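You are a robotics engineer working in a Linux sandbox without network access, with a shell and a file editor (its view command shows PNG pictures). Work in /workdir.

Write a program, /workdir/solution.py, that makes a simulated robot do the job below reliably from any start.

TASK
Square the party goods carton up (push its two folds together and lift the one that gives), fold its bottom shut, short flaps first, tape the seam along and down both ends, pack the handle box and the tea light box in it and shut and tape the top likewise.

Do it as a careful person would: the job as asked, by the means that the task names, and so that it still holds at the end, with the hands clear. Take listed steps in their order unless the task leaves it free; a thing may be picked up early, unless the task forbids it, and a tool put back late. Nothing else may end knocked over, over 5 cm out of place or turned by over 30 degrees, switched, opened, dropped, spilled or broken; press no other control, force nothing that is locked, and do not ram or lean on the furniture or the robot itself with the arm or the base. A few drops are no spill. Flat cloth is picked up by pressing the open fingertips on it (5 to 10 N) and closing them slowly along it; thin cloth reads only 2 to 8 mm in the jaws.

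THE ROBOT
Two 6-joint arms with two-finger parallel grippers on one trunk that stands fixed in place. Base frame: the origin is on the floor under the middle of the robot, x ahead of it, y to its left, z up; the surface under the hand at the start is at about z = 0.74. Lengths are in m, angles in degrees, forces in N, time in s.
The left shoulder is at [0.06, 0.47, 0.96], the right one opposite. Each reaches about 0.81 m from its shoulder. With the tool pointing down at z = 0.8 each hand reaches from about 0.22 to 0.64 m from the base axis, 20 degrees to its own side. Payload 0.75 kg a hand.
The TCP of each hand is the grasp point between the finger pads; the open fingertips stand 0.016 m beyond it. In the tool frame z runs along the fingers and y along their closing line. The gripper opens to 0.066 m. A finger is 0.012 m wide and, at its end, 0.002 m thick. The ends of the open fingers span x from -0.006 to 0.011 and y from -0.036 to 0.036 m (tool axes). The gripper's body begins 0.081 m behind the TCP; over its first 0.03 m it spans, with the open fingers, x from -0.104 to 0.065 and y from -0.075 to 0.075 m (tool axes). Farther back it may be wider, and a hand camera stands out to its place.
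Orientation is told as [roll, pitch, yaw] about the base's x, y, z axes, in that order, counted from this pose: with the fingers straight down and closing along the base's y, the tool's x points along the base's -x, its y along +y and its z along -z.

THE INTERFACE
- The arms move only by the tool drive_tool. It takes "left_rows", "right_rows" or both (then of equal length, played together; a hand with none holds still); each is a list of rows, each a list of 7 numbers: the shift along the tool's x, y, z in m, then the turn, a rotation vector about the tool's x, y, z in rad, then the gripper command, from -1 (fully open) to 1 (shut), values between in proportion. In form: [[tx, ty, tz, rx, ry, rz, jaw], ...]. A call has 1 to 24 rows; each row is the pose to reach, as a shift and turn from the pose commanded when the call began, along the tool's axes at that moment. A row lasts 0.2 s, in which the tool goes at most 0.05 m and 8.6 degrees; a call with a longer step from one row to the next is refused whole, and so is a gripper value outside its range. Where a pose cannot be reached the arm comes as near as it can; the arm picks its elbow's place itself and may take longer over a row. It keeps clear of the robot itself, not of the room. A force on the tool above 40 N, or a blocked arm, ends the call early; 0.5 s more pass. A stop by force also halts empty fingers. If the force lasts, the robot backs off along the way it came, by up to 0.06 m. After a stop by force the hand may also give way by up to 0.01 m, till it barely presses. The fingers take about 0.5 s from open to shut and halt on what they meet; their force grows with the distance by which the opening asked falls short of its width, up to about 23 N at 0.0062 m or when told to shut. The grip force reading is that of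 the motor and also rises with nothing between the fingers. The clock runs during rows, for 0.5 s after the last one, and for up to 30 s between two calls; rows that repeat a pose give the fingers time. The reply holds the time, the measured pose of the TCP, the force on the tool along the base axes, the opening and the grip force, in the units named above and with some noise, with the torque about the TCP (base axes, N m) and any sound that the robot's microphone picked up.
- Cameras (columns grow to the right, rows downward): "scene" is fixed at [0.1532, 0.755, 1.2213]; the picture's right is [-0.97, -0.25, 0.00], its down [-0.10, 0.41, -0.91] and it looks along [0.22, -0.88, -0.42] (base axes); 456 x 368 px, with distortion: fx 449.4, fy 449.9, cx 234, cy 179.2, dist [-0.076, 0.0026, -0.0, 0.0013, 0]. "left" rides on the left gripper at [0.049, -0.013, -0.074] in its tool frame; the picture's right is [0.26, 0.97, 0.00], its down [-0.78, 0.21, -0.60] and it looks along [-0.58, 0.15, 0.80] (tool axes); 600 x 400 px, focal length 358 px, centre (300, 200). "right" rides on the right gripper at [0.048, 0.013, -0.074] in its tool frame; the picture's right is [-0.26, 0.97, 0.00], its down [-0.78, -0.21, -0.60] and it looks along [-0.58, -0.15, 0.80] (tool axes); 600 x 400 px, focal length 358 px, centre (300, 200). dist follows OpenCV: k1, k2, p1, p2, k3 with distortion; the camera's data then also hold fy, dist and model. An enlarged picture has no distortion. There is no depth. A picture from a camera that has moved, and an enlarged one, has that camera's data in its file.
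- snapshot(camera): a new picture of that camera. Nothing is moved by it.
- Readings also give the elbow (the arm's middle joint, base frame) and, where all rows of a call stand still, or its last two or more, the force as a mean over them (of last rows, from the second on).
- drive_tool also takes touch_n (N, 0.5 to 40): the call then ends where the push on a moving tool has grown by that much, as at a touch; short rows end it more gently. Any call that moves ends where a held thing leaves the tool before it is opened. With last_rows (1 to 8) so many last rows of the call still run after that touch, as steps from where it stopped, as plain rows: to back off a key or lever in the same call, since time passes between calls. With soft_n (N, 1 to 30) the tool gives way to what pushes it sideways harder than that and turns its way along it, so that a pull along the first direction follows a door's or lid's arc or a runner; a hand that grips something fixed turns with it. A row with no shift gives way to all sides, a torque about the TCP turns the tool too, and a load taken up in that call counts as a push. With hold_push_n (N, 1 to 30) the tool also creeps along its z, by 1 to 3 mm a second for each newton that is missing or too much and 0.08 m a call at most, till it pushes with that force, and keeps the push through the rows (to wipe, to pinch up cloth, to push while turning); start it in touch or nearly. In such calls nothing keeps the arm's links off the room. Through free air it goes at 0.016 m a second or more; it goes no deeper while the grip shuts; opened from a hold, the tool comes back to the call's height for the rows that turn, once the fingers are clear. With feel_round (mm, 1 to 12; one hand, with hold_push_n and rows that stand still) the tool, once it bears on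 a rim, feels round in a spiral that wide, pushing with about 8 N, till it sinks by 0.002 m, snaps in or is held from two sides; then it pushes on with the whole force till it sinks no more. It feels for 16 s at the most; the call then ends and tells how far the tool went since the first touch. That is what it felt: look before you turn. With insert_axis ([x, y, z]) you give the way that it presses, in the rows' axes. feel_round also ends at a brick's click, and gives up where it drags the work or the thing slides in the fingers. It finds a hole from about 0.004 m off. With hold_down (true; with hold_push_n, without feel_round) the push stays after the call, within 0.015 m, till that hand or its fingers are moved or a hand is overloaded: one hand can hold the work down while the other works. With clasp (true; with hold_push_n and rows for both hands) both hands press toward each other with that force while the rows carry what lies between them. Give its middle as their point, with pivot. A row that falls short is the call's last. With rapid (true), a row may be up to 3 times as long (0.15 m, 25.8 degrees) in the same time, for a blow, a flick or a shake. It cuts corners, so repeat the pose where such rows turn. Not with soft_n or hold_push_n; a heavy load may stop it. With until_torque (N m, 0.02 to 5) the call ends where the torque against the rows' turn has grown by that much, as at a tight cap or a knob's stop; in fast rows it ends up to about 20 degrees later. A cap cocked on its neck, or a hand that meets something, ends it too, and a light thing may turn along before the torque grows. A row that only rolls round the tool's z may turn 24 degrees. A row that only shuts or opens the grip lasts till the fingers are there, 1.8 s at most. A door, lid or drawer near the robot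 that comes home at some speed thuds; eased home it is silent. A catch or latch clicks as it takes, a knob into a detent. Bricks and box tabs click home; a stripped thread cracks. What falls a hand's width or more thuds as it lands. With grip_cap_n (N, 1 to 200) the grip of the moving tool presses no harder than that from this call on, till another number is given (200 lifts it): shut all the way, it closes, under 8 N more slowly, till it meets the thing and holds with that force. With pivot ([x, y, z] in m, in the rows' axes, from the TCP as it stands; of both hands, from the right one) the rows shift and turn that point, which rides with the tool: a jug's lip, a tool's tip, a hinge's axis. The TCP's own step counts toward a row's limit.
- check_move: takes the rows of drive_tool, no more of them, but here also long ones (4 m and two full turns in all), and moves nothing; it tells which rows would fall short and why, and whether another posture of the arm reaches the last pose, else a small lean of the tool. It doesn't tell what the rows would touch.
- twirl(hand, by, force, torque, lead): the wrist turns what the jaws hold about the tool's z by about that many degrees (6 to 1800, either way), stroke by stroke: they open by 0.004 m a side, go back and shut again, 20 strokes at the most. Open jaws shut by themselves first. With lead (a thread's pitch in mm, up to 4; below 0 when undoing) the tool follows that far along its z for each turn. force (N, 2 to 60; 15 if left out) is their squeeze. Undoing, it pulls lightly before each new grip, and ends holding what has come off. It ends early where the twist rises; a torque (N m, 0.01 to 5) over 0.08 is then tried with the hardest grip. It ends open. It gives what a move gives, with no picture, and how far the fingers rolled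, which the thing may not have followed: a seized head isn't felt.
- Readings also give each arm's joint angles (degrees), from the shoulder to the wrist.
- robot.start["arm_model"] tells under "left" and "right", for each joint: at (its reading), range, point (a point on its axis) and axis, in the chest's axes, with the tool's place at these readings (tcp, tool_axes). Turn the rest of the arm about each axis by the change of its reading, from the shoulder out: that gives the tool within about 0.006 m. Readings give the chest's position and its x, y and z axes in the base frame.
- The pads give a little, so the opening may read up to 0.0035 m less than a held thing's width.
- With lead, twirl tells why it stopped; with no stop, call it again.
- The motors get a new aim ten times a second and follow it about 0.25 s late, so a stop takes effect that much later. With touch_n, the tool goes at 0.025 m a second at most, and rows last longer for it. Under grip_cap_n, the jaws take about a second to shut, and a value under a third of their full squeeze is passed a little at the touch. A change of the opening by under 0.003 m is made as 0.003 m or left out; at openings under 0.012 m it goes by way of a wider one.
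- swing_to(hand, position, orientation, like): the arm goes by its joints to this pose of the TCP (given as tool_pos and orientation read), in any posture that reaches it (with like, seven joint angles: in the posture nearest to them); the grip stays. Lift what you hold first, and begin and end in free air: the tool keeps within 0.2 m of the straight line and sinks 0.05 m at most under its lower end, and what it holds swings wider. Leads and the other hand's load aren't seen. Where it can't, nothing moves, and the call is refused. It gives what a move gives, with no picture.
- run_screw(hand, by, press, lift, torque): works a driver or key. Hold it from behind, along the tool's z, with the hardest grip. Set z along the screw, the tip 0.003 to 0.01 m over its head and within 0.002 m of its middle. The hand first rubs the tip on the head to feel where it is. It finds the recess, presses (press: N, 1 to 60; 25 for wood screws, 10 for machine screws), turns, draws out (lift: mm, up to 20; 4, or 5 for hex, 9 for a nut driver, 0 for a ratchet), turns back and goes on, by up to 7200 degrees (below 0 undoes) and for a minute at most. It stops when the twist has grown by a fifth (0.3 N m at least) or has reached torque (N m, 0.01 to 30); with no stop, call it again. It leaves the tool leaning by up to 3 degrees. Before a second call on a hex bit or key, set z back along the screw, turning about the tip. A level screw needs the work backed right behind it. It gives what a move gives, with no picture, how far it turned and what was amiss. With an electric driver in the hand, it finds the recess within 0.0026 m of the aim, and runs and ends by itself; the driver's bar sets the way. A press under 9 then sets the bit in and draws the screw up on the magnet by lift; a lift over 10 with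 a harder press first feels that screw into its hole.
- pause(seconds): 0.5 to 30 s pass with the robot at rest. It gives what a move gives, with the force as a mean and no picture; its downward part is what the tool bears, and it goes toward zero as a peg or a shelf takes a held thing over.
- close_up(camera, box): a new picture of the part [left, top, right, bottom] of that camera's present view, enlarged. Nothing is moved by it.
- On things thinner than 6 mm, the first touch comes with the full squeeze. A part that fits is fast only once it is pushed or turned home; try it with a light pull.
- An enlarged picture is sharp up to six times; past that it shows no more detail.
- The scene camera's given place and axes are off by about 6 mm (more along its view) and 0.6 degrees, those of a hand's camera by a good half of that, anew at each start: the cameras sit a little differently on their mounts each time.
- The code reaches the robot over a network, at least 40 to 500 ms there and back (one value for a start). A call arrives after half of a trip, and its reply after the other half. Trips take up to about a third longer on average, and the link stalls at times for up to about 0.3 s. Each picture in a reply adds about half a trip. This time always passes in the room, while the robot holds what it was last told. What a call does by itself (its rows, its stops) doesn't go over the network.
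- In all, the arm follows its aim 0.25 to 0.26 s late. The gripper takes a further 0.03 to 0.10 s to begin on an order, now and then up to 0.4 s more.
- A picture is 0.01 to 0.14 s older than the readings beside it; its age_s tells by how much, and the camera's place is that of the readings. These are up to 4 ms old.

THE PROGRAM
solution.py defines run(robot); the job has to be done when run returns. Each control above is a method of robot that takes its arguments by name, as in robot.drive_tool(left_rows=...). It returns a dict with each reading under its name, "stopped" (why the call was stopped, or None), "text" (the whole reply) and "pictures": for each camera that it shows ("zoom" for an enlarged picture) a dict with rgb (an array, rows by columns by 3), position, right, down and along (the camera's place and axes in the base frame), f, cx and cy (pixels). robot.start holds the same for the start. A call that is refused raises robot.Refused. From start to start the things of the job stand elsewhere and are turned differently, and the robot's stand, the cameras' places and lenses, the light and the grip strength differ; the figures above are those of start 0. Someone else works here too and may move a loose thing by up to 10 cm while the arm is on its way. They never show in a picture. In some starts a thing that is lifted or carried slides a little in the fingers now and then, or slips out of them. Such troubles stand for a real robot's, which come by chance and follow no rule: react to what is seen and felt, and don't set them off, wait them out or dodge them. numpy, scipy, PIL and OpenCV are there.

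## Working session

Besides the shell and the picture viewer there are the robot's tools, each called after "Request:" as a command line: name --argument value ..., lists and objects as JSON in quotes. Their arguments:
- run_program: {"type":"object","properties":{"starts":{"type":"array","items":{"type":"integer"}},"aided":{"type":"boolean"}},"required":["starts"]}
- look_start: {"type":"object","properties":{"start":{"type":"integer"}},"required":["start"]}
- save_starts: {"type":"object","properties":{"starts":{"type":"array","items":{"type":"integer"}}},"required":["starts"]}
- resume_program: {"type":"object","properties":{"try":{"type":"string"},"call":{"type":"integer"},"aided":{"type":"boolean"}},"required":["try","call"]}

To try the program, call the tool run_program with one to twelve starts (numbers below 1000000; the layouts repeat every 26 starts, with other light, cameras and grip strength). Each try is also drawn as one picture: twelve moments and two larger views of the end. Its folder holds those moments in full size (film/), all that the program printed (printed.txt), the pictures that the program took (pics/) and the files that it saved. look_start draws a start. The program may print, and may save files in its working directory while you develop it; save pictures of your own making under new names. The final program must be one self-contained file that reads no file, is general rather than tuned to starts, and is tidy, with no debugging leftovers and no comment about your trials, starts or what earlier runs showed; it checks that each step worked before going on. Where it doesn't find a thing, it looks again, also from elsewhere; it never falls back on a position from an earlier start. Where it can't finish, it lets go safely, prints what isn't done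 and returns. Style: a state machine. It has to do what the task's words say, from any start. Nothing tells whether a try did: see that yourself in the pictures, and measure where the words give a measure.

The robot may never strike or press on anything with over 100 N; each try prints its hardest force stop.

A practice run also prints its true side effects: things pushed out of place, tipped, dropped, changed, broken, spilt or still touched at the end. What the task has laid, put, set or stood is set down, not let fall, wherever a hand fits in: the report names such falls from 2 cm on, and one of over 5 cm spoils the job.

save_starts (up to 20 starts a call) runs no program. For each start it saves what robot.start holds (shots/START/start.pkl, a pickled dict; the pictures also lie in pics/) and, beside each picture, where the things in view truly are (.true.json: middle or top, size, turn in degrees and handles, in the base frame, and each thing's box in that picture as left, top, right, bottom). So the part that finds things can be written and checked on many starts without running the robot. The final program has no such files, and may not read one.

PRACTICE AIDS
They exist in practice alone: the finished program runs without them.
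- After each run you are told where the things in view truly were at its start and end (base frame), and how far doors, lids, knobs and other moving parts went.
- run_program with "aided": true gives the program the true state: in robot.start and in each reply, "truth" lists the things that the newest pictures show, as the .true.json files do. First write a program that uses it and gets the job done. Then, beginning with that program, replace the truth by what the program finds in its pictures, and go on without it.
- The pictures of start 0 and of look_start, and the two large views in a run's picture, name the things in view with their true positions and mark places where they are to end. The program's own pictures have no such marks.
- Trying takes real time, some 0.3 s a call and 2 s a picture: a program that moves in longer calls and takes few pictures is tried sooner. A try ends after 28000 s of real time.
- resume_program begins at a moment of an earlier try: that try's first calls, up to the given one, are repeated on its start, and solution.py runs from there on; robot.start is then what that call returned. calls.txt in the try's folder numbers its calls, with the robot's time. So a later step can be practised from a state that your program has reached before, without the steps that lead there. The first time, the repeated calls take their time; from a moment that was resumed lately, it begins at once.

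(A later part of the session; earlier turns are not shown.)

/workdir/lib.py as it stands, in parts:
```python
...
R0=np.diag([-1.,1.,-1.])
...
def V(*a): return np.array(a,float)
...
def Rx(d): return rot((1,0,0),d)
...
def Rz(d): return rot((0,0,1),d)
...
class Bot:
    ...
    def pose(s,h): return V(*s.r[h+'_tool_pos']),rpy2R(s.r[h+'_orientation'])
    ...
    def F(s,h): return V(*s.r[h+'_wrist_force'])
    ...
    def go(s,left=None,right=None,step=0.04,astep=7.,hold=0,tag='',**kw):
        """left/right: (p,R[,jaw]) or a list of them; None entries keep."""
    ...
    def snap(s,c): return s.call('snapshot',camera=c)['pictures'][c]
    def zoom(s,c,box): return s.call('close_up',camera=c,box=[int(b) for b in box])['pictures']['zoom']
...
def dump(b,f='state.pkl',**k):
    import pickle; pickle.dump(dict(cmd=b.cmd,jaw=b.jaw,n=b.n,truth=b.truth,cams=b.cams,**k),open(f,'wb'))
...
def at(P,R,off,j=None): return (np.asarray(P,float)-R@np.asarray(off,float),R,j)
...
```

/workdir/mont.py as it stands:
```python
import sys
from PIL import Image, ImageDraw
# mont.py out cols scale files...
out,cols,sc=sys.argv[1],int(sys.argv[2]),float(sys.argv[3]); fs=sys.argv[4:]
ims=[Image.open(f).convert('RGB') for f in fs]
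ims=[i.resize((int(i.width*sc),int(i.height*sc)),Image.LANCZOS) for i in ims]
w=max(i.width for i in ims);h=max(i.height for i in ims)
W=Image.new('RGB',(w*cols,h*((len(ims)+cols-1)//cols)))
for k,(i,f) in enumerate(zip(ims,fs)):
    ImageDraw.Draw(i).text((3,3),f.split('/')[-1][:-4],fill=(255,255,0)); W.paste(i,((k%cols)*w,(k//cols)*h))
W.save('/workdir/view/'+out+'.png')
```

```bash
cd /workdir; cat > solution.py <<'E'
import sys; sys.path.insert(0,'/workdir')
from lib import *
def run(robot):
    b=Bot(robot,False)
    c=V(*b.truth['carton']['centre']); c[2]=0; Rc=Rz(b.truth['carton']['yaw']+90)
    yl=0.12; yr=-0.29
    RL=Rc@Rx(-40)@R0; oL=V(0.003,0,0.016)
    RR=Rc@Rx(40)@R0; oR=V(0.003,0,0.016)
    L=lambda y,z: at(c+Rc@V(0,y,z),RL,oL,1); R=lambda y,z: at(c+Rc@V(0,y,z),RR,oR,1)
    def st(tag):
        o=''
        for h,of in (('left',oL),('right',oR)):
            p,Rt=b.pose(h); o+=' %s %s F%s'%(h[0],np.round(Rc.T@(p+Rt@of-c)*1e3,1),np.round(Rc.T@b.F(h)))
        b.snap('left'); t=b.truth
        print(tag,o,t['carton left wall']['now'],t['carton']['centre'],b.r['stopped'] or '')
    b.go(left=L(yl+0.02,0.85),right=R(yr-0.02,0.85))
    b.go(left=L(yl+0.02,0.755),right=R(yr-0.02,0.755),step=0.02)
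    for z in (0.745,0.738,0.731):
        b.go(left=L(yl+0.02,z),right=R(yr-0.02,z),step=0.005,hold=2); st('down')
    for zr in (0.735,0.746,0.749,0.752,0.755):
        b.go(left=L(yl+0.005,0.735),right=R(yr-0.012,0.735),step=0.01,hold=1)
        b.go(right=R(yr-0.012,zr),step=0.005,hold=1)
        for d in (0.005,0.025,0.04):
            b.go(left=L(yl-d,0.735),right=R(yr+d,zr),step=0.005,hold=2); st('%.3f %.3f'%(zr,d))
        b.zoom('right',[230,80,410,200])
    b.zoom('left',[200,80,380,200])
    dump(b)
E
```

```text
(no output)
```

Request:
run_program --starts '[14]' --aided true

```text
start 14: the program ran to its end; ended at 68 s after 54 calls; force stops 6, the hardest at 40 N; side effects: parcel back is still touched; parcel is still touched; picture: runs/015_start14/film.png
truly, at the start (base frame, m): party goods carton middle [0.442, -0.072, 0.742], turned -72.0 degrees; handle box middle [0.407, 0.299, 0.759], turned 96.0 degrees; party goods carton inside top [0.39, -0.089, 0.828], turned -72.0 degrees; tea light box middle [0.561, 0.269, 0.758], turned 33.0 degrees; party goods carton left bottom flap middle [0.336, -0.07, 0.749], turned to 0.0 degrees (shut 90.0, open 0.0); party goods carton front bottom flap middle [0.343, -0.104, 0.742], turned to 0.0 degrees (shut 90.0, open 0.0); party goods carton left wall middle [0.431, -0.039, 0.749], turned to 2.0 degrees (shut 90.0, open 0.0); party goods carton back bottom flap middle [0.396, -0.266, 0.752], turned to 0.0 degrees (shut 90.0, open 0.0); party goods carton back wall middle [0.495, -0.234, 0.752], turned to 178.0 degrees (shut 90.0, open 0.0); party goods carton left top flap middle [0.526, -0.008, 0.749], turned to 0.0 degrees (shut 90.0, open 0.0); party goods carton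 front top flap middle [0.541, -0.04, 0.742], turned to 0.0 degrees (shut 90.0, open 0.0); party goods carton back top flap middle [0.594, -0.201, 0.752], turned to -0.0 degrees (shut 90.0, open 0.0)
truly, at the end (base frame, m): party goods carton middle [0.469, -0.1, 0.746], turned -79.0 degrees; handle box middle [0.407, 0.299, 0.759], turned 96.0 degrees; party goods carton inside top [0.416, -0.114, 0.833], turned -79.0 degrees; tea light box middle [0.561, 0.269, 0.758], turned 33.0 degrees; party goods carton back wall middle [0.503, -0.267, 0.75], turned to 178.0 degrees (shut 90.0, open 0.0); party goods carton left wall middle [0.462, -0.066, 0.754], turned to 2.0 degrees (shut 90.0, open 0.0); party goods carton back top flap middle [0.605, -0.246, 0.75], turned to -0.5 degrees (shut 90.0, open 0.0); party goods carton left bottom flap middle [0.364, -0.086, 0.754], turned to 0.1 degrees (shut 90.0, open 0.0); party goods carton back bottom flap middle [0.401, -0.288, 0.75], turned to 0.0 degrees (shut 90.0, open 0.0); party goods carton left top flap middle [0.56, -0.046, 0.754], turned to 0.0 degrees (shut 90.0, open 0.0); party goods carton front bottom flap middle [0.367, -0.121, 0.746], turned to 0.1 degrees (shut 90.0, open 0.0); party goods carton front top flap middle [0.571, -0.08, 0.746], turned to -0.0 degrees (shut 90.0, open 0.0); blue tape gun middle [0.609, -0.555, 0.769], turned 24.0 degrees; carton leaflet middle [0.752, -0.024, 0.873], turned -93.0 degrees
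truly, parts that move: party goods carton left bottom flap turns from 90 (shut) to 0 (open) degrees: 0 at the start, 0 to 0.1 on the way, 0.1 at the end; party goods carton front bottom flap turns from 90 (shut) to 0 (open) degrees: 0 at the start, 0 to 0.1 on the way, 0.1 at the end; party goods carton left wall turns from 90 (shut) to 0 (open) degrees: 2 at the start, 2 to 2 on the way, 2 at the end; party goods carton back bottom flap turns from 90 (shut) to 0 (open) degrees: 0 at the start, 0 to 0 on the way, 0 at the end; party goods carton back wall turns from 90 (shut) to 0 (open) degrees: 178 at the start, 178 to 178 on the way, 178 at the end; party goods carton left top flap turns from 90 (shut) to 0 (open) degrees: 0 at the start, 0 to 0 on the way, 0 at the end; party goods carton front top flap turns from 90 (shut) to 0 (open) degrees: 0 at the start, 0 to 0 on the way, -0 at the end; party goods carton back top flap turns from 90 (shut) to 0 (open) degrees: -0 at the start, -0.6 to -0 on the way, -0.5 at the end
-283.1  754. ] F[ 4. -1. 16.] 2.0 [0.443, -0.074, 0.746] 
0.735 0.025  l [  4.6 113.6 740.6] F[ 0. -2. -1.] r [  11.3 -287.8  755.6] F[-5.  1.  1.] 2.0 [0.447, -0.083, 0.746] stopped in row 4 (left hand): the force on the tool passed its limit at 40 N (the readings are from after the stop); the commanded pose is now the measured one
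0.735 0.040  l [  8.1 104.7 738.9] F[-1.  4.  6.] r [  10.9 -288.7  754.7] F[-5.  1.  1.] 2.0 [0.451, -0.086, 0.746] stopped in row 8 (left hand): the force on the tool passed its limit at 40 N (the readings are from after the stop); the commanded pose is now the measured one
0.746 0.005  l [  0.8 114.9 738.8] F[-3.  5.  3.] r [   7.4 -290.4  754.6] F[11. -5.  6.] 2.0 [0.452, -0.087, 0.746] 
0.746 0.025  l [  5.2 102.2 738.7] F[-8. 25. 17.] r [   6.1 -291.   754.7] F[  6. -11.   9.] 2.0 [0.453, -0.087, 0.746] 
0.746 0.040  l [  7.6  99.9 739.4] F[0. 2. 4.] r [   5.7 -291.8  755.2] F[-6.  2.  1.] 2.0 [0.456, -0.09, 0.746] stopped in row 3 (left hand): the force on the tool passed its limit at 40 N (the readings are from after the stop); the commanded pose is now the measured one
0.749 0.005  l [  0.4 117.8 738.6] F[-3.  6.  4.] r [   5.8 -292.2  754.6] F[ 8. -6.  6.] 2.0 [0.456, -0.09, 0.746] 
0.749 0.025  l [  4.7 102.2 738.5] F[-8. 26. 18.] r [   4.3 -289.8  754.7] F[  5. -10.   8.] 2.0 [0.456, -0.087, 0.746] 
0.749 0.040  l [  6.3  99.8 739.3] F[-0.  3.  6.] r [   4.  -290.   755.1] F[-5.  2.  2.] 2.0 [0.458, -0.089, 0.746] stopped in row 3 (left hand): the force on the tool passed its limit at 40 N (the readings are from after the stop); the commanded pose is now the measured one
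0.752 0.005  l [  1.5 116.2 738.7] F[-2.  7.  4.] r [   2.8 -290.9  755. ] F[11. -5.  2.] 2.0 [0.458, -0.09, 0.746] 
0.752 0.025  l [  4.5 101.4 738.7] F[-5. 20. 14.] r [   1.8 -287.3  754.9] F[ 7. -9.  4.] 2.0 [0.459, -0.088, 0.746] 
0.752 0.040  l [  9.3  90.1 739.3] F[1. 1. 3.] r [   3.2 -277.9  756. ] F[-5.  2.  1.] 2.0 [0.465, -0.098, 0.746] stopped in row 5 (left hand): the force on the tool passed its limit at 40 N (the readings are from after the stop); the commanded pose is now the measured one
0.755 0.005  l [  1.  115.9 738.6] F[-3.  6.  3.] r [   1.8 -290.7  756. ] F[11. -4. -0.] 2.0 [0.468, -0.107, 0.746] 
0.755 0.025  l [  3.2  96.5 739. ] F[-3.  8.  6.] r [   0.5 -280.3  755.6] F[ 9. -7.  2.] 2.0 [0.466, -0.097, 0.746] 
0.755 0.040  l [  6.2  87.2 739.1] F[-6. 20. 13.] r [   1.2 -274.   756.4] F[ 8. -8.  4.] 2.0 [0.469, -0.1, 0.746]
```

```bash
cd /workdir; head -4 runs/015_start14/printed.txt | cut -c1-140; python3 mont.py a 3 0.8 $(ls runs/015_start14/pics/*left.png | sed -n '4p;5p;6p') $(ls runs/015_start14/pics/*zoom.png | sed -n '1p;3p;6p')
```

```text
down  l [ -1.6 140.  748.3] F[-3.  5.  5.] r [  10.4 -305.5  768.9] F[-14.   6.  28.] 2.0 [0.442, -0.072, 0.742] 
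down  l [ -1.  139.  741.3] F[-1.  4.  4.] r [  13.3 -306.5  768.6] F[-15.   5.  32.] 2.0 [0.442, -0.072, 0.742] 
down  l [ -0.8 138.9 737.1] F[-1.  2.  1.] r [  17.2 -307.2  768.9] F[0. 1. 6.] 2.0 [0.442, -0.072, 0.742] stopped in row 4 (right hand): th
0.735 0.005  l [  1.9 118.2 737.6] F[-4.  9.  7.] r [  11.3 -283.1  754. ] F[ 4. -1. 16.] 2.0 [0.443, -0.074, 0.746] 
```

View /workdir/view/a.png

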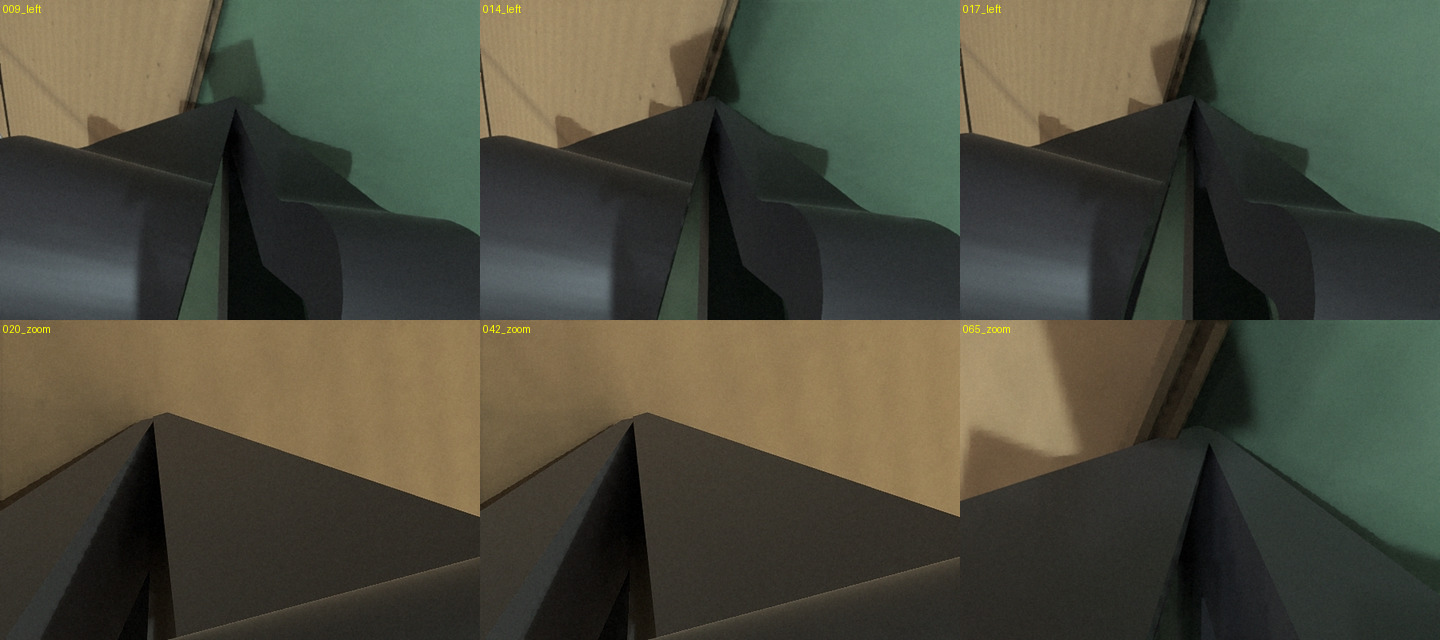

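```bash
cd /workdir; cat > solution.py <<'E'
import sys; sys.path.insert(0,'/workdir')
from lib import *
def run(robot):
    b=Bot(robot,False)
    c=V(*b.truth['carton']['centre']); c[2]=0; Rc=Rz(b.truth['carton']['yaw']+90)
    yl=0.12; yr=-0.29
    RL=Rc@Rx(-28)@R0; oL=V(0.003,0,0.016)
    RR=Rc@Rx(28)@R0; oR=V(0.003,0,0.016)
    L=lambda y,z: at(c+Rc@V(0,y,z),RL,oL,1); R=lambda y,z: at(c+Rc@V(0,y,z),RR,oR,1)
    def st(tag,snap=True):
        o=''
        for h,of in (('left',oL),('right',oR)):
            p,Rt=b.pose(h); o+=' %s %s F%s'%(h[0],np.round(Rc.T@(p+Rt@of-c)*1e3).astype(int),np.round(Rc.T@b.F(h)).astype(int))
        s=(b.r['stopped'] or '')[:30]
        if snap: b.snap('left')
        t=b.truth
        print(tag,o,t['carton left wall']['now'],t['carton']['centre'],s)
    b.go(left=L(yl+0.02,0.85),right=R(yr-0.02,0.85))
    b.go(left=L(yl+0.02,0.755),right=R(yr-0.02,0.755),step=0.02)
    for z in (0.738,0.731):
        b.go(left=L(yl+0.02,z),right=R(yr-0.02,z),step=0.005,hold=2); st('down',False)
    for zr in (0.743,0.747,0.75,0.753):
        b.go(left=L(yl+0.008,0.735),right=R(yr-0.012,0.735),step=0.01,hold=1)
        b.go(right=R(yr-0.012,zr),left=L(yl+0.008,0.741),step=0.005,hold=1)
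        for d in (0.02,0.042):
            b.go(left=L(yl-d,0.741),right=R(yr+d,zr),step=0.005,hold=2); st('%.3f %.3f'%(zr,d))
        b.zoom('right',[230,80,410,200])
    b.zoom('left',[200,80,380,200])
    dump(b)
E
```

```text
(no output)
```

Request:
run_program --starts '[19]' --aided true

```text
start 19: the program ran to its end; ended at 47 s after 33 calls; force stops 7, the hardest at 52 N; side effects: parcel is still touched; parcel right is still touched; parcel left is still touched; parcel back is still touched; picture: runs/016_start19/film.png
truly, at the start (base frame, m): party goods carton middle [0.335, 0.013, 0.742], turned -95.0 degrees; handle box middle [0.359, 0.301, 0.759], turned 87.0 degrees; party goods carton inside top [0.281, 0.017, 0.828], turned -95.0 degrees; tea light box middle [0.482, 0.263, 0.758], turned 174.0 degrees; party goods carton left wall middle [0.338, 0.048, 0.749], turned to 2.0 degrees (shut 90.0, open 0.0); party goods carton front bottom flap middle [0.232, 0.021, 0.742], turned to 0.0 degrees (shut 90.0, open 0.0); party goods carton left bottom flap middle [0.239, 0.056, 0.749], turned to 0.0 degrees (shut 90.0, open 0.0); party goods carton back wall middle [0.322, -0.156, 0.752], turned to 178.0 degrees (shut 90.0, open 0.0); party goods carton back bottom flap middle [0.218, -0.148, 0.752], turned to 0.0 degrees (shut 90.0, open 0.0); party goods carton left top flap middle [0.438, 0.04, 0.749], turned to 0.0 degrees (shut 90.0, open 0.0); party goods carton front top flap middle [0.439, 0.005, 0.742], turned to 0.0 degrees (shut 90.0, open 0.0); party goods carton back top flap middle [0.425, -0.165, 0.752], turned to 0.0 degrees (shut 90.0, open 0.0); cord end middle [0.241, 0.623, 0.746], turned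 0.0 degrees
truly, at the end (base frame, m): party goods carton middle [0.403, 0.011, 0.742], turned -101.0 degrees; handle box middle [0.359, 0.301, 0.759], turned 87.0 degrees; party goods carton inside top [0.349, 0.022, 0.828], turned -101.0 degrees; tea light box middle [0.482, 0.263, 0.758], turned 174.0 degrees; party goods carton right wall middle [0.364, -0.19, 0.745], turned to 2.0 degrees (shut 90.0, open 0.0); party goods carton left wall middle [0.409, 0.046, 0.749], turned to 2.0 degrees (shut 90.0, open 0.0); party goods carton left bottom flap middle [0.311, 0.065, 0.749], turned to -0.0 degrees (shut 90.0, open 0.0); party goods carton back wall middle [0.37, -0.156, 0.752], turned to 178.0 degrees (shut 90.0, open 0.0); party goods carton front bottom flap middle [0.301, 0.031, 0.742], turned to 0.3 degrees (shut 90.0, open 0.0); party goods carton back bottom flap middle [0.268, -0.136, 0.752], turned to -0.0 degrees (shut 90.0, open 0.0); party goods carton left top flap middle [0.508, 0.026, 0.749], turned to -0.1 degrees (shut 90.0, open 0.0); party goods carton back top flap middle [0.472, -0.176, 0.752], turned to -0.0 degrees (shut 90.0, open 0.0); party goods carton front top flap middle [0.505, -0.009, 0.742], turned to 0.5 degrees (shut 90.0, open 0.0); blue tape gun middle [0.446, -0.572, 0.769], turned 3.0 degrees; carton leaflet middle [0.737, -0.251, 0.873], turned -91.0 degrees
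truly, parts that move: party goods carton left wall turns from 90 (shut) to 0 (open) degrees: 2 at the start, 2 to 2.8 on the way, 2 at the end; party goods carton front bottom flap turns from 90 (shut) to 0 (open) degrees: 0 at the start, 0 to 0.4 on the way, 0.3 at the end; party goods carton left bottom flap turns from 90 (shut) to 0 (open) degrees: 0 at the start, 0 to 0 on the way, -0 at the end; party goods carton back wall turns from 90 (shut) to 0 (open) degrees: 178 at the start, 177.2 to 178 on the way, 178 at the end; party goods carton back bottom flap turns from 90 (shut) to 0 (open) degrees: 0 at the start, 0 to 0 on the way, -0 at the end; party goods carton left top flap turns from 90 (shut) to 0 (open) degrees: 0 at the start, -0.1 to 0 on the way, -0.1 at the end; party goods carton front top flap turns from 90 (shut) to 0 (open) degrees: 0 at the start, 0 to 0.5 on the way, 0.5 at the end; party goods carton back top flap turns from 90 (shut) to 0 (open) degrees: 0 at the start, 0 to 0 on the way, -0 at the end
down  l [  1 140 740] F[-4  3  4] r [   0 -305  742] F[-4 -5 12] 2.0 [0.335, 0.013, 0.742] 
down  l [  0 140 736] F[-2  4  7] r [   1 -304  744] F[-2  0  3] 2.0 [0.335, 0.013, 0.742] stopped in row 4 (right hand):
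0.743 0.020  l [ -1 113 742] F[ 3 -2  0] r [   2 -303  743] F[0 0 1] 2.0 [0.335, 0.012, 0.742] stopped in row 5 (right hand):
0.743 0.042  l [ 11 116 743] F[ 5 -1 -1] r [   2 -292  743] F[-1  0  2] 2.0 [0.345, 0.015, 0.742] stopped in row 8 (right hand):
0.747 0.020  l [  6 119 739] F[-7 19  7] r [   4 -289  744] F[ -6 -20  10] 2.0 [0.354, 0.015, 0.742] 
0.747 0.042  l [ 17 121 739] F[ 4 -2  0] r [   7 -288  743] F[2 0 0] 2.0 [0.363, 0.016, 0.742] stopped in row 5 (right hand):
0.750 0.020  l [  6 121 740] F[-8 20  8] r [   4 -288  748] F[ -8 -19  10] 2.0 [0.367, 0.016, 0.742] 
0.750 0.042  l [ 21 124 739] F[ 5 -1  1] r [   7 -285  748] F[ 1 -2  2] 2.0 [0.378, 0.017, 0.742] stopped in row 5 (right hand):
0.753 0.020  l [  8 122 739] F[-7 17  5] r [   5 -287  751] F[ -5 -18   5] 2.8 [0.387, 0.012, 0.742] 
0.753 0.042  l [ 26 123 739] F[2 0 2] r [  14 -286  749] F[ 0 -1 -1] 2.0 [0.403, 0.011, 0.742] stopped in row 7 (right hand):
```

```bash
cd /workdir; ls; cat lib.py; cat solution.py; ls runs | tail -20
```

```text
__pycache__
dev.py
lib.py
mont.py
pics
runs
shots
solution.py
start0
view
import numpy as np, math
from scipy.spatial.transform import Rotation as Rot
np.set_printoptions(precision=4, suppress=True, linewidth=170)
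R0=np.diag([-1.,1.,-1.])
SH={'left':np.array([0.06,0.47,0.96]),'right':np.array([0.06,-0.47,0.96])}
SG={'left':-1.,'right':1.}
LO=np.array([-175,-104,2,-175,-105,-175.]);HI=np.array([175,70,178,175,126,175.])
def V(*a): return np.array(a,float)
def unit(v): v=np.asarray(v,float); return v/np.linalg.norm(v)
def rot(axis,deg): return Rot.from_rotvec(unit(axis)*math.radians(deg)).as_matrix()
def Rx(d): return rot((1,0,0),d)
def Ry(d): return rot((0,1,0),d)
def Rz(d): return rot((0,0,1),d)
def rv(R): return Rot.from_matrix(R).as_rotvec()
def rpy2R(o): return Rot.from_euler('xyz',o,degrees=True).as_matrix()@R0
def R2rpy(R): return Rot.from_matrix(R@R0).as_euler('xyz',degrees=True)
def frame(z,y=None,x=None):
    z=unit(z)
    if y is not None:
        y=np.asarray(y,float); y=unit(y-z*(y@z)); x=np.cross(y,z)
    else:
        x=np.asarray(x,float); x=unit(x-z*(x@z)); y=np.cross(z,x)
    return np.column_stack([x,y,z])
L1=math.hypot(0.3,0.06);A1=math.degrees(math.atan2(0.06,0.3));L2=0.3;L3=0.1997
RT=np.array([[0,0,1.],[0,1,0],[-1,0,0]])
def fk(h,q):
    s=SG[h]
    Ra=Rz(s*q[0]); e=SH[h]+Ra@Ry(q[1]+A1)@V(0,0,L1)
    Rb=Ra@Ry(q[1]+q[2]-90); w=e+Rb@V(L2,0,0)
    Rc=Rb@Rx(s*q[3])@Ry(q[4])@Rx(s*q[5])
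    return w+Rc@V(L3,0,0),Rc@RT,e,w
def ik(h,p,R):
    s=SG[h]; w=p-R[:,2]*L3-SH[h]
    r=math.hypot(w[0],w[1]); d=np.linalg.norm(w)
    if d>L1+L2-1e-4 or d<0.05: return []
    q0=s*math.degrees(math.atan2(w[1],w[0]))
    a=math.degrees(math.acos((L1*L1+d*d-L2*L2)/(2*L1*d)))
    b=math.degrees(math.acos((L1*L1+L2*L2-d*d)/(2*L1*L2)))
    q1=math.degrees(math.atan2(r,w[2]))-a-A1; q2=180-b+A1
    M=(Rz(s*q0)@Ry(q1+q2-90)).T@R@RT.T
    out=[]
    for sg in (1,-1):
        q4=sg*math.degrees(math.acos(np.clip(M[0,0],-1,1)))
        q3=math.degrees(math.atan2(sg*M[1,0],-sg*M[2,0])); q5=math.degrees(math.atan2(sg*M[0,1],sg*M[0,2]))
        out.append(V(q0,q1,q2,s*q3,q4,s*q5))
    return out
def near_ik(h,p,R,q):
    S=ik(h,p,R)
    if not S: return None
    S=[a+360*np.round((q-a)/360) for a in S]
    return min(S,key=lambda a:np.abs(a-q).sum())
def margin(q): return float(min((q-LO).min(),(HI-q).min()))
def q6(j): return V(j[0],j[1],j[3],j[4],j[5],j[6])
def q7(q): return [float(a) for a in (q[0],q[1],0,q[2],q[3],q[4],q[5])]
def jaw(w): return float(np.clip(1-2*w/0.066,-1,1))
class Bot:
    def __init__(s,robot,verbose=True):
        s.robot=robot; s.r=robot.start; s.v=verbose; s.n=0
        s.cmd={h:s.pose(h) for h in SH}
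        s.jaw={h:(-1. if s.r[h+'_width']>0.06 else 1.) for h in SH}
        s.truth={}; s.cams={}; s.note(s.r)
    def note(s,r):
        if 'left_tool_pos' in r: s.r=r
        for t in r.get('truth') or []: s.truth[t['name'].replace('party goods ','')]=t
        s.cams.update(r.get('pictures') or {})
        return r
    def call(s,name,**k):
        s.n+=1
        return s.note(getattr(s.robot,name)(**k))
    def pose(s,h): return V(*s.r[h+'_tool_pos']),rpy2R(s.r[h+'_orientation'])
    def q(s,h): return q6(s.r[h+'_joint angles'])
    def F(s,h): return V(*s.r[h+'_wrist_force'])
    def show(s,hs,tag=''):
        for h in hs:
            p,R=s.pose(h); pc,Rc=s.cmd[h]
            f=lambda v,k=1,d=0: '('+' '.join(('%.'+str(d)+'f')%(x*k) for x in v)+')'
            print(f"[{s.n}]{tag} {h[0]} p{f(p,1e3)} dp{f(p-pc,1e3)} F{f(s.F(h))} T{f(s.r[h+'_ft_torque'],1,1)} w{s.r[h+'_width']*1e3:.1f} q{f(s.q(h))}",(s.r.get('stopped') or '')[:75])
    def go(s,left=None,right=None,step=0.04,astep=7.,hold=0,tag='',**kw):
        """left/right: (p,R[,jaw]) or a list of them; None entries keep."""
        W={h:(w if isinstance(w,list) else [w]) for h,w in (('left',left),('right',right)) if w is not None}
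        n=max(len(w) for w in W.values())
        cur={h:(s.cmd[h][0],s.cmd[h][1],s.jaw[h]) for h in W}; P={h:[] for h in W}
        for i in range(n):
            tg={};m=1
            for h,w in W.items():
                t=tuple(w[min(i,len(w)-1)])+(None,None)
                tg[h]=tuple(cur[h][k] if t[k] is None else t[k] for k in range(3))
                m=max(m,math.ceil(np.linalg.norm(tg[h][0]-cur[h][0])/step-1e-6),math.ceil(np.degrees(np.linalg.norm(rv(cur[h][1].T@tg[h][1])))/astep-1e-6))
            for h in W:
                a,b=cur[h],tg[h]; d=rv(a[1].T@b[1])
                for k in range(1,m+1): P[h].append((a[0]+(b[0]-a[0])*k/m,a[1]@Rot.from_rotvec(d*k/m).as_matrix(),b[2]))
                cur[h]=b
        for h in W: P[h]+= [P[h][-1]]*hold
        N=len(next(iter(P.values())))
        for h in W:
            q=s.q(h)
            for k,(p,R,j) in enumerate(P[h]):
                q2=near_ik(h,p,R,q)
                if q2 is None or margin(q2)<0: raise RuntimeError(f'unreachable {tag} {h} row {k} p={p} z={R[:,2]} q={q2}')
                if k and np.abs(q2-q).max()>40: print('   WARN jump',tag,h,k,q,q2)
                q=q2
        for i in range(0,N,24):
            a={}
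            for h in W:
                p0,Rc=s.cmd[h]
                a[h+'_rows']=[[*map(float,Rc.T@(p-p0)),*map(float,rv(Rc.T@R)),float(j)] for p,R,j in P[h][i:i+24]]
            r=s.call('drive_tool',**a,**kw)
            for h in W:
                p,R,j=P[h][min(i+24,N)-1]; s.cmd[h]=(p,R); s.jaw[h]=j
            if r['stopped']:
                if s.v: s.show(W,tag+' STOP')
                for h in W: s.cmd[h]=s.pose(h)
                return r
        if s.v: s.show(W,tag)
        return r
    def swing(s,h,p,R,like=None,tag='swing'):
        k={} if like is None else {'like':q7(like)}
        r=s.call('swing_to',hand=h,position=[float(a) for a in p],orientation=[float(a) for a in R2rpy(R)],**k)
        s.cmd[h]=(np.array(p,float),R)
        if s.v: s.show([h],tag)
        return r
    def snap(s,c): return s.call('snapshot',camera=c)['pictures'][c]
    def zoom(s,c,box): return s.call('close_up',camera=c,box=[int(b) for b in box])['pictures']['zoom']
def ray(c,u,v):
    x=(u-c['cx'])/c['f']; y=(v-c['cy'])/c.get('fy',c['f'])
    if c.get('dist') is not None:
        k1,k2,p1,p2,k3=c['dist']; x0,y0=x,y
        for _ in range(8):
            r2=x*x+y*y; d=1+k1*r2+k2*r2*r2+k3*r2**3
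            x,y=(x0-2*p1*x*y-p2*(r2+2*x*x))/d,(y0-p1*(r2+2*y*y)-2*p2*x*y)/d
    return np.multiply.outer(x,V(*c['right']))+np.multiply.outer(y,V(*c['down']))+V(*c['along'])
def onz(c,u,v,z):
    d=ray(c,u,v); o=V(*c['position']); return o+d*((z-o[2])/d[...,2])[...,None]
def proj(c,P):
    P=np.asarray(P,float)-V(*c['position']); z=P@V(*c['along']); x=P@V(*c['right'])/z; y=P@V(*c['down'])/z
    if c.get('dist') is not None:
        k1,k2,p1,p2,k3=c['dist']; r2=x*x+y*y; d=1+k1*r2+k2*r2*r2+k3*r2**3
        x,y=x*d+2*p1*x*y+p2*(r2+2*x*x),y*d+p1*(r2+2*y*y)+2*p2*x*y
    return np.stack([c['cx']+c['f']*x,c['cy']+c.get('fy',c['f'])*y],-1)

def zz(b,P,r,cam='scene'):
    s=b.cams[cam]; u=proj(s,P); k=r*s['f']/np.linalg.norm(P-V(*s['position'])); H,W=s['rgb'].shape[:2]
    return b.zoom(cam,np.clip([u[0]-k*W/H,u[1]-k,u[0]+k*W/H,u[1]+k],0,[W,H,W,H]))
def dump(b,f='state.pkl',**k):
    import pickle; pickle.dump(dict(cmd=b.cmd,jaw=b.jaw,n=b.n,truth=b.truth,cams=b.cams,**k),open(f,'wb'))
def restore(b,f):
    import pickle; d=pickle.load(open(f,'rb')); b.cmd=d['cmd']; b.jaw=d['jaw']; b.n=d['n']; b.truth={**d['truth'],**b.truth}; b.cams=d['cams']; return d
def ang(b,cam='scene',snap=True):
    b.truth={k:v for k,v in b.truth.items() if 'carton' not in k}
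    if snap: b.snap(cam)
    t=b.truth; c=t.get('carton',{})
    print('    C',c.get('centre'),c.get('yaw'),c.get('tilt'),' '.join(''.join(w[0] for w in k.split()[1:])+'=%.0f'%v['now'] for k,v in sorted(t.items()) if 'now' in v and 'carton' in k))
def at(P,R,off,j=None): return (np.asarray(P,float)-R@np.asarray(off,float),R,j)
def sd(a): return math.sin(math.radians(a))
def cd(a): return math.cos(math.radians(a))
import sys; sys.path.insert(0,'/workdir')
from lib import *
def run(robot):
    b=Bot(robot,False)
    c=V(*b.truth['carton']['centre']); c[2]=0; Rc=Rz(b.truth['carton']['yaw']+90)
    yl=0.12; yr=-0.29
    RL=Rc@Rx(-28)@R0; oL=V(0.003,0,0.016)
    RR=Rc@Rx(28)@R0; oR=V(0.003,0,0.016)
    L=lambda y,z: at(c+Rc@V(0,y,z),RL,oL,1); R=lambda y,z: at(c+Rc@V(0,y,z),RR,oR,1)
    def st(tag,snap=True):
        o=''
        for h,of in (('left',oL),('right',oR)):
            p,Rt=b.pose(h); o+=' %s %s F%s'%(h[0],np.round(Rc.T@(p+Rt@of-c)*1e3).astype(int),np.round(Rc.T@b.F(h)).astype(int))
        s=(b.r['stopped'] or '')[:30]
        if snap: b.snap('left')
        t=b.truth
        print(tag,o,t['carton left wall']['now'],t['carton']['centre'],s)
    b.go(left=L(yl+0.02,0.85),right=R(yr-0.02,0.85))
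    b.go(left=L(yl+0.02,0.755),right=R(yr-0.02,0.755),step=0.02)
    for z in (0.738,0.731):
        b.go(left=L(yl+0.02,z),right=R(yr-0.02,z),step=0.005,hold=2); st('down',False)
    for zr in (0.743,0.747,0.75,0.753):
        b.go(left=L(yl+0.008,0.735),right=R(yr-0.012,0.735),step=0.01,hold=1)
        b.go(right=R(yr-0.012,zr),left=L(yl+0.008,0.741),step=0.005,hold=1)
        for d in (0.02,0.042):
            b.go(left=L(yl-d,0.741),right=R(yr+d,zr),step=0.005,hold=2); st('%.3f %.3f'%(zr,d))
        b.zoom('right',[230,80,410,200])
    b.zoom('left',[200,80,380,200])
    dump(b)
003_start13
004_start17
005_start20
006_start17
007_start10
008_start10
009_start10
010_start10
011_start12
012_start7
013_start7
014_start7
015_start14
016_start19
```

```bash
cd /workdir; cat dev.py mont.py; ls shots/19 shots/19/pics; cat shots/19/pics/*scene*.true.json | head -150
```

```text
import json,cv2,glob,pickle
from PIL import Image
from lib import *
def load(f):
    c=json.load(open(f[:-4]+'.json')); c['rgb']=np.array(Image.open(f).convert('RGB')); return c
def rect(c,o,R,xr,yr,res):
    xs=np.arange(xr[0],xr[1],res); ys=np.arange(yr[1],yr[0],-res)
    X,Y=np.meshgrid(xs,ys); P=o+X[...,None]*R[:,0]+Y[...,None]*R[:,1]
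    uv=proj(c,P).astype(np.float32)
    return cv2.remap(c['rgb'],uv[...,0]-0.5,uv[...,1]-0.5,cv2.INTER_CUBIC)
def grid(im,xr,yr,res,st=0.02):
    im=im.copy()
    for x in np.arange(math.ceil(xr[0]/st)*st,xr[1],st):
        u=int(round((x-xr[0])/res)); im[::3,min(u,im.shape[1]-1)]=255; cv2.putText(im,'%d'%round(x*1e3),(u+2,12),0,0.4,(255,255,0))
    for y in np.arange(math.ceil(yr[0]/st)*st,yr[1],st):
        v=int(round((yr[1]-y)/res)); im[min(v,im.shape[0]-1),::3]=255; cv2.putText(im,'%d'%round(y*1e3),(2,v-2),0,0.4,(255,255,0))
    return im
def save(n,im): Image.fromarray(im).save('/workdir/view/'+n+'.png')
import sys
from PIL import Image, ImageDraw
# mont.py out cols scale files...
out,cols,sc=sys.argv[1],int(sys.argv[2]),float(sys.argv[3]); fs=sys.argv[4:]
ims=[Image.open(f).convert('RGB') for f in fs]
ims=[i.resize((int(i.width*sc),int(i.height*sc)),Image.LANCZOS) for i in ims]
w=max(i.width for i in ims);h=max(i.height for i in ims)
W=Image.new('RGB',(w*cols,h*((len(ims)+cols-1)//cols)))
for k,(i,f) in enumerate(zip(ims,fs)):
    ImageDraw.Draw(i).text((3,3),f.split('/')[-1][:-4],fill=(255,255,0)); W.paste(i,((k%cols)*w,(k//cols)*h))
W.save('/workdir/view/'+out+'.png')
shots/19:
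pics
start.pkl

shots/19/pics:
000_left.json
000_left.png
000_left.true.json
000_right.json
000_right.png
000_right.true.json
000_scene.json
000_scene.png
000_scene.true.json
{"time_s": 0.0, "things": [{"name": "party goods carton", "centre": [0.335, 0.013, 0.742], "size": [0.24, 0.121, 0.004], "yaw": -95.0, "tilt": 0, "foot_top_z": [0.74, 0.743]}, {"name": "handle box", "centre": [0.359, 0.301, 0.759], "size": [0.15, 0.055, 0.038], "yaw": 87.0, "tilt": 0, "foot_top_z": [0.74, 0.778], "box": [127, 193, 177, 216]}, {"name": "party goods carton inside", "top": [0.281, 0.017, 0.828], "size": [0.228, 0.158], "yaw": -95.0}, {"name": "tea light box", "centre": [0.482, 0.263, 0.758], "size": [0.125, 0.045, 0.036], "yaw": 174.0, "tilt": 0, "foot_top_z": [0.74, 0.776], "box": [153, 146, 170, 185]}, {"name": "party goods carton left wall", "centre": [0.338, 0.048, 0.749], "moves": "turns", "axis": [-1.0, 0.08, 0.0], "pivot": [0.331, -0.037, 0.75], "now": 2.0, "shut_open": [90.0, 0.0], "box": [206, 185, 260, 222]}, {"name": "party goods carton front bottom flap", "centre": [0.232, 0.021, 0.742], "handles": [[0.2, 0.063, 0.742]], "moves": "turns", "axis": [0.08, 1.0, 0.0], "pivot": [0.275, 0.018, 0.742], "now": 0.0, "shut_open": [90.0, 0.0], "box": [207, 221, 267, 250]}, {"name": "party goods carton left bottom flap", "centre": [0.239, 0.056, 0.749], "handles": [[0.202, 0.032, 0.75]], "moves": "turns", "axis": [-0.08, -1.0, 0.03], "pivot": [0.282, 0.053, 0.749], "now": 0.0, "shut_open": [90.0, 0.0], "box": [207, 220, 261, 249]}, {"name": "party goods carton back wall", "centre": [0.322, -0.156, 0.752], "moves": "turns", "axis": [-1.0, 0.08, 0.0], "pivot": [0.312, -0.276, 0.75], "now": 178.0, "shut_open": [90.0, 0.0], "box": [260, 180, 335, 222]}, {"name": "party goods carton back bottom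 flap", "centre": [0.218, -0.148, 0.752], "handles": [[0.18, -0.184, 0.752]], "moves": "turns", "axis": [-0.08, -1.0, 0.0], "pivot": [0.261, -0.151, 0.752], "now": 0.0, "shut_open": [90.0, 0.0], "box": [261, 220, 337, 249]}, {"name": "party goods carton left top flap", "centre": [0.438, 0.04, 0.749], "handles": [[0.472, 0.037, 0.749]], "moves": "turns", "axis": [0.08, 1.0, -0.03], "pivot": [0.395, 0.044, 0.749], "now": 0.0, "shut_open": [90.0, 0.0], "box": [206, 158, 258, 186]}, {"name": "party goods carton front top flap", "centre": [0.439, 0.005, 0.742], "handles": [[0.473, 0.002, 0.742]], "moves": "turns", "axis": [-0.08, -1.0, 0.0], "pivot": [0.396, 0.008, 0.742], "now": 0.0, "shut_open": [90.0, 0.0], "box": [206, 158, 260, 183]}, {"name": "party goods carton back top flap", "centre": [0.425, -0.165, 0.752], "handles": [[0.46, -0.167, 0.752]], "moves": "turns", "axis": [0.08, 1.0, 0.0], "pivot": [0.382, -0.161, 0.752], "now": 0.0, "shut_open": [90.0, 0.0], "box": [259, 155, 332, 182]}, {"name": "cord end", "centre": [0.241, 0.623, 0.746], "size": [0.013, 0.013, 0.027], "yaw": 0.0, "tilt": 90, "foot_top_z": [0.739, 0.753], "box": [52, 249, 61, 255]}]}
```

```bash
cd /workdir; cat > solution.py <<'EOF'
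import sys; sys.path.insert(0,'/workdir')
from lib import *
def run(robot):
    b=Bot(robot,False)
    c=V(*b.truth['carton']['centre']); c[2]=0; Rc=Rz(b.truth['carton']['yaw']+90)
    yl=0.12; yr=-0.29
    RL=Rc@Rx(-28)@R0; oL=V(0.003,0,0.016)
    RR=Rc@Rx(28)@R0; oR=V(0.003,0,0.016)
    L=lambda y,z,x=0: at(c+Rc@V(x,y,z),RL,oL,1); R=lambda y,z,x=0: at(c+Rc@V(x,y,z),RR,oR,1)
    def st(tag,snap=True):
        o=''
        for h,of in (('left',oL),('right',oR)):
            p,Rt=b.pose(h); o+=' %s %s F%s'%(h[0],np.round(Rc.T@(p+Rt@of-c)*1e3).astype(int),np.round(Rc.T@b.F(h)).astype(int))
        s=(b.r['stopped'] or '')[:30]
        if snap: b.snap('scene')
        t=b.truth
        print(b.n,tag,o,t['carton left wall']['now'],t['carton']['centre'],t['carton']['tilt'],s)
    b.go(left=L(yl+0.02,0.85),right=R(yr-0.02,0.85))
    b.go(left=L(yl+0.02,0.755),right=R(yr-0.02,0.755),step=0.02)
    b.go(left=L(yl+0.02,0.736),right=R(yr-0.02,0.738),step=0.005,hold=2); st('down',False)
    b.go(left=L(yl-0.015,0.739),right=R(yr+0.015,0.745),step=0.005,hold=2); st('sq')
    b.go(left=L(yl-0.02,0.739),right=R(yr+0.02,0.765),step=0.005,hold=2); st('lift')
    b.go(left=L(yl-0.02,0.739),right=R(yr+0.025,0.785),step=0.005,hold=2); st('lift')
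    b.go(left=L(yl-0.02,0.739),right=R(yr+0.035,0.805),step=0.005,hold=2); st('lift')
    b.go(left=L(yl-0.02,0.739),right=R(yr+0.05,0.825),step=0.005,hold=2); st('lift')
    dump(b)
EOF
```

```text
(no output)
```

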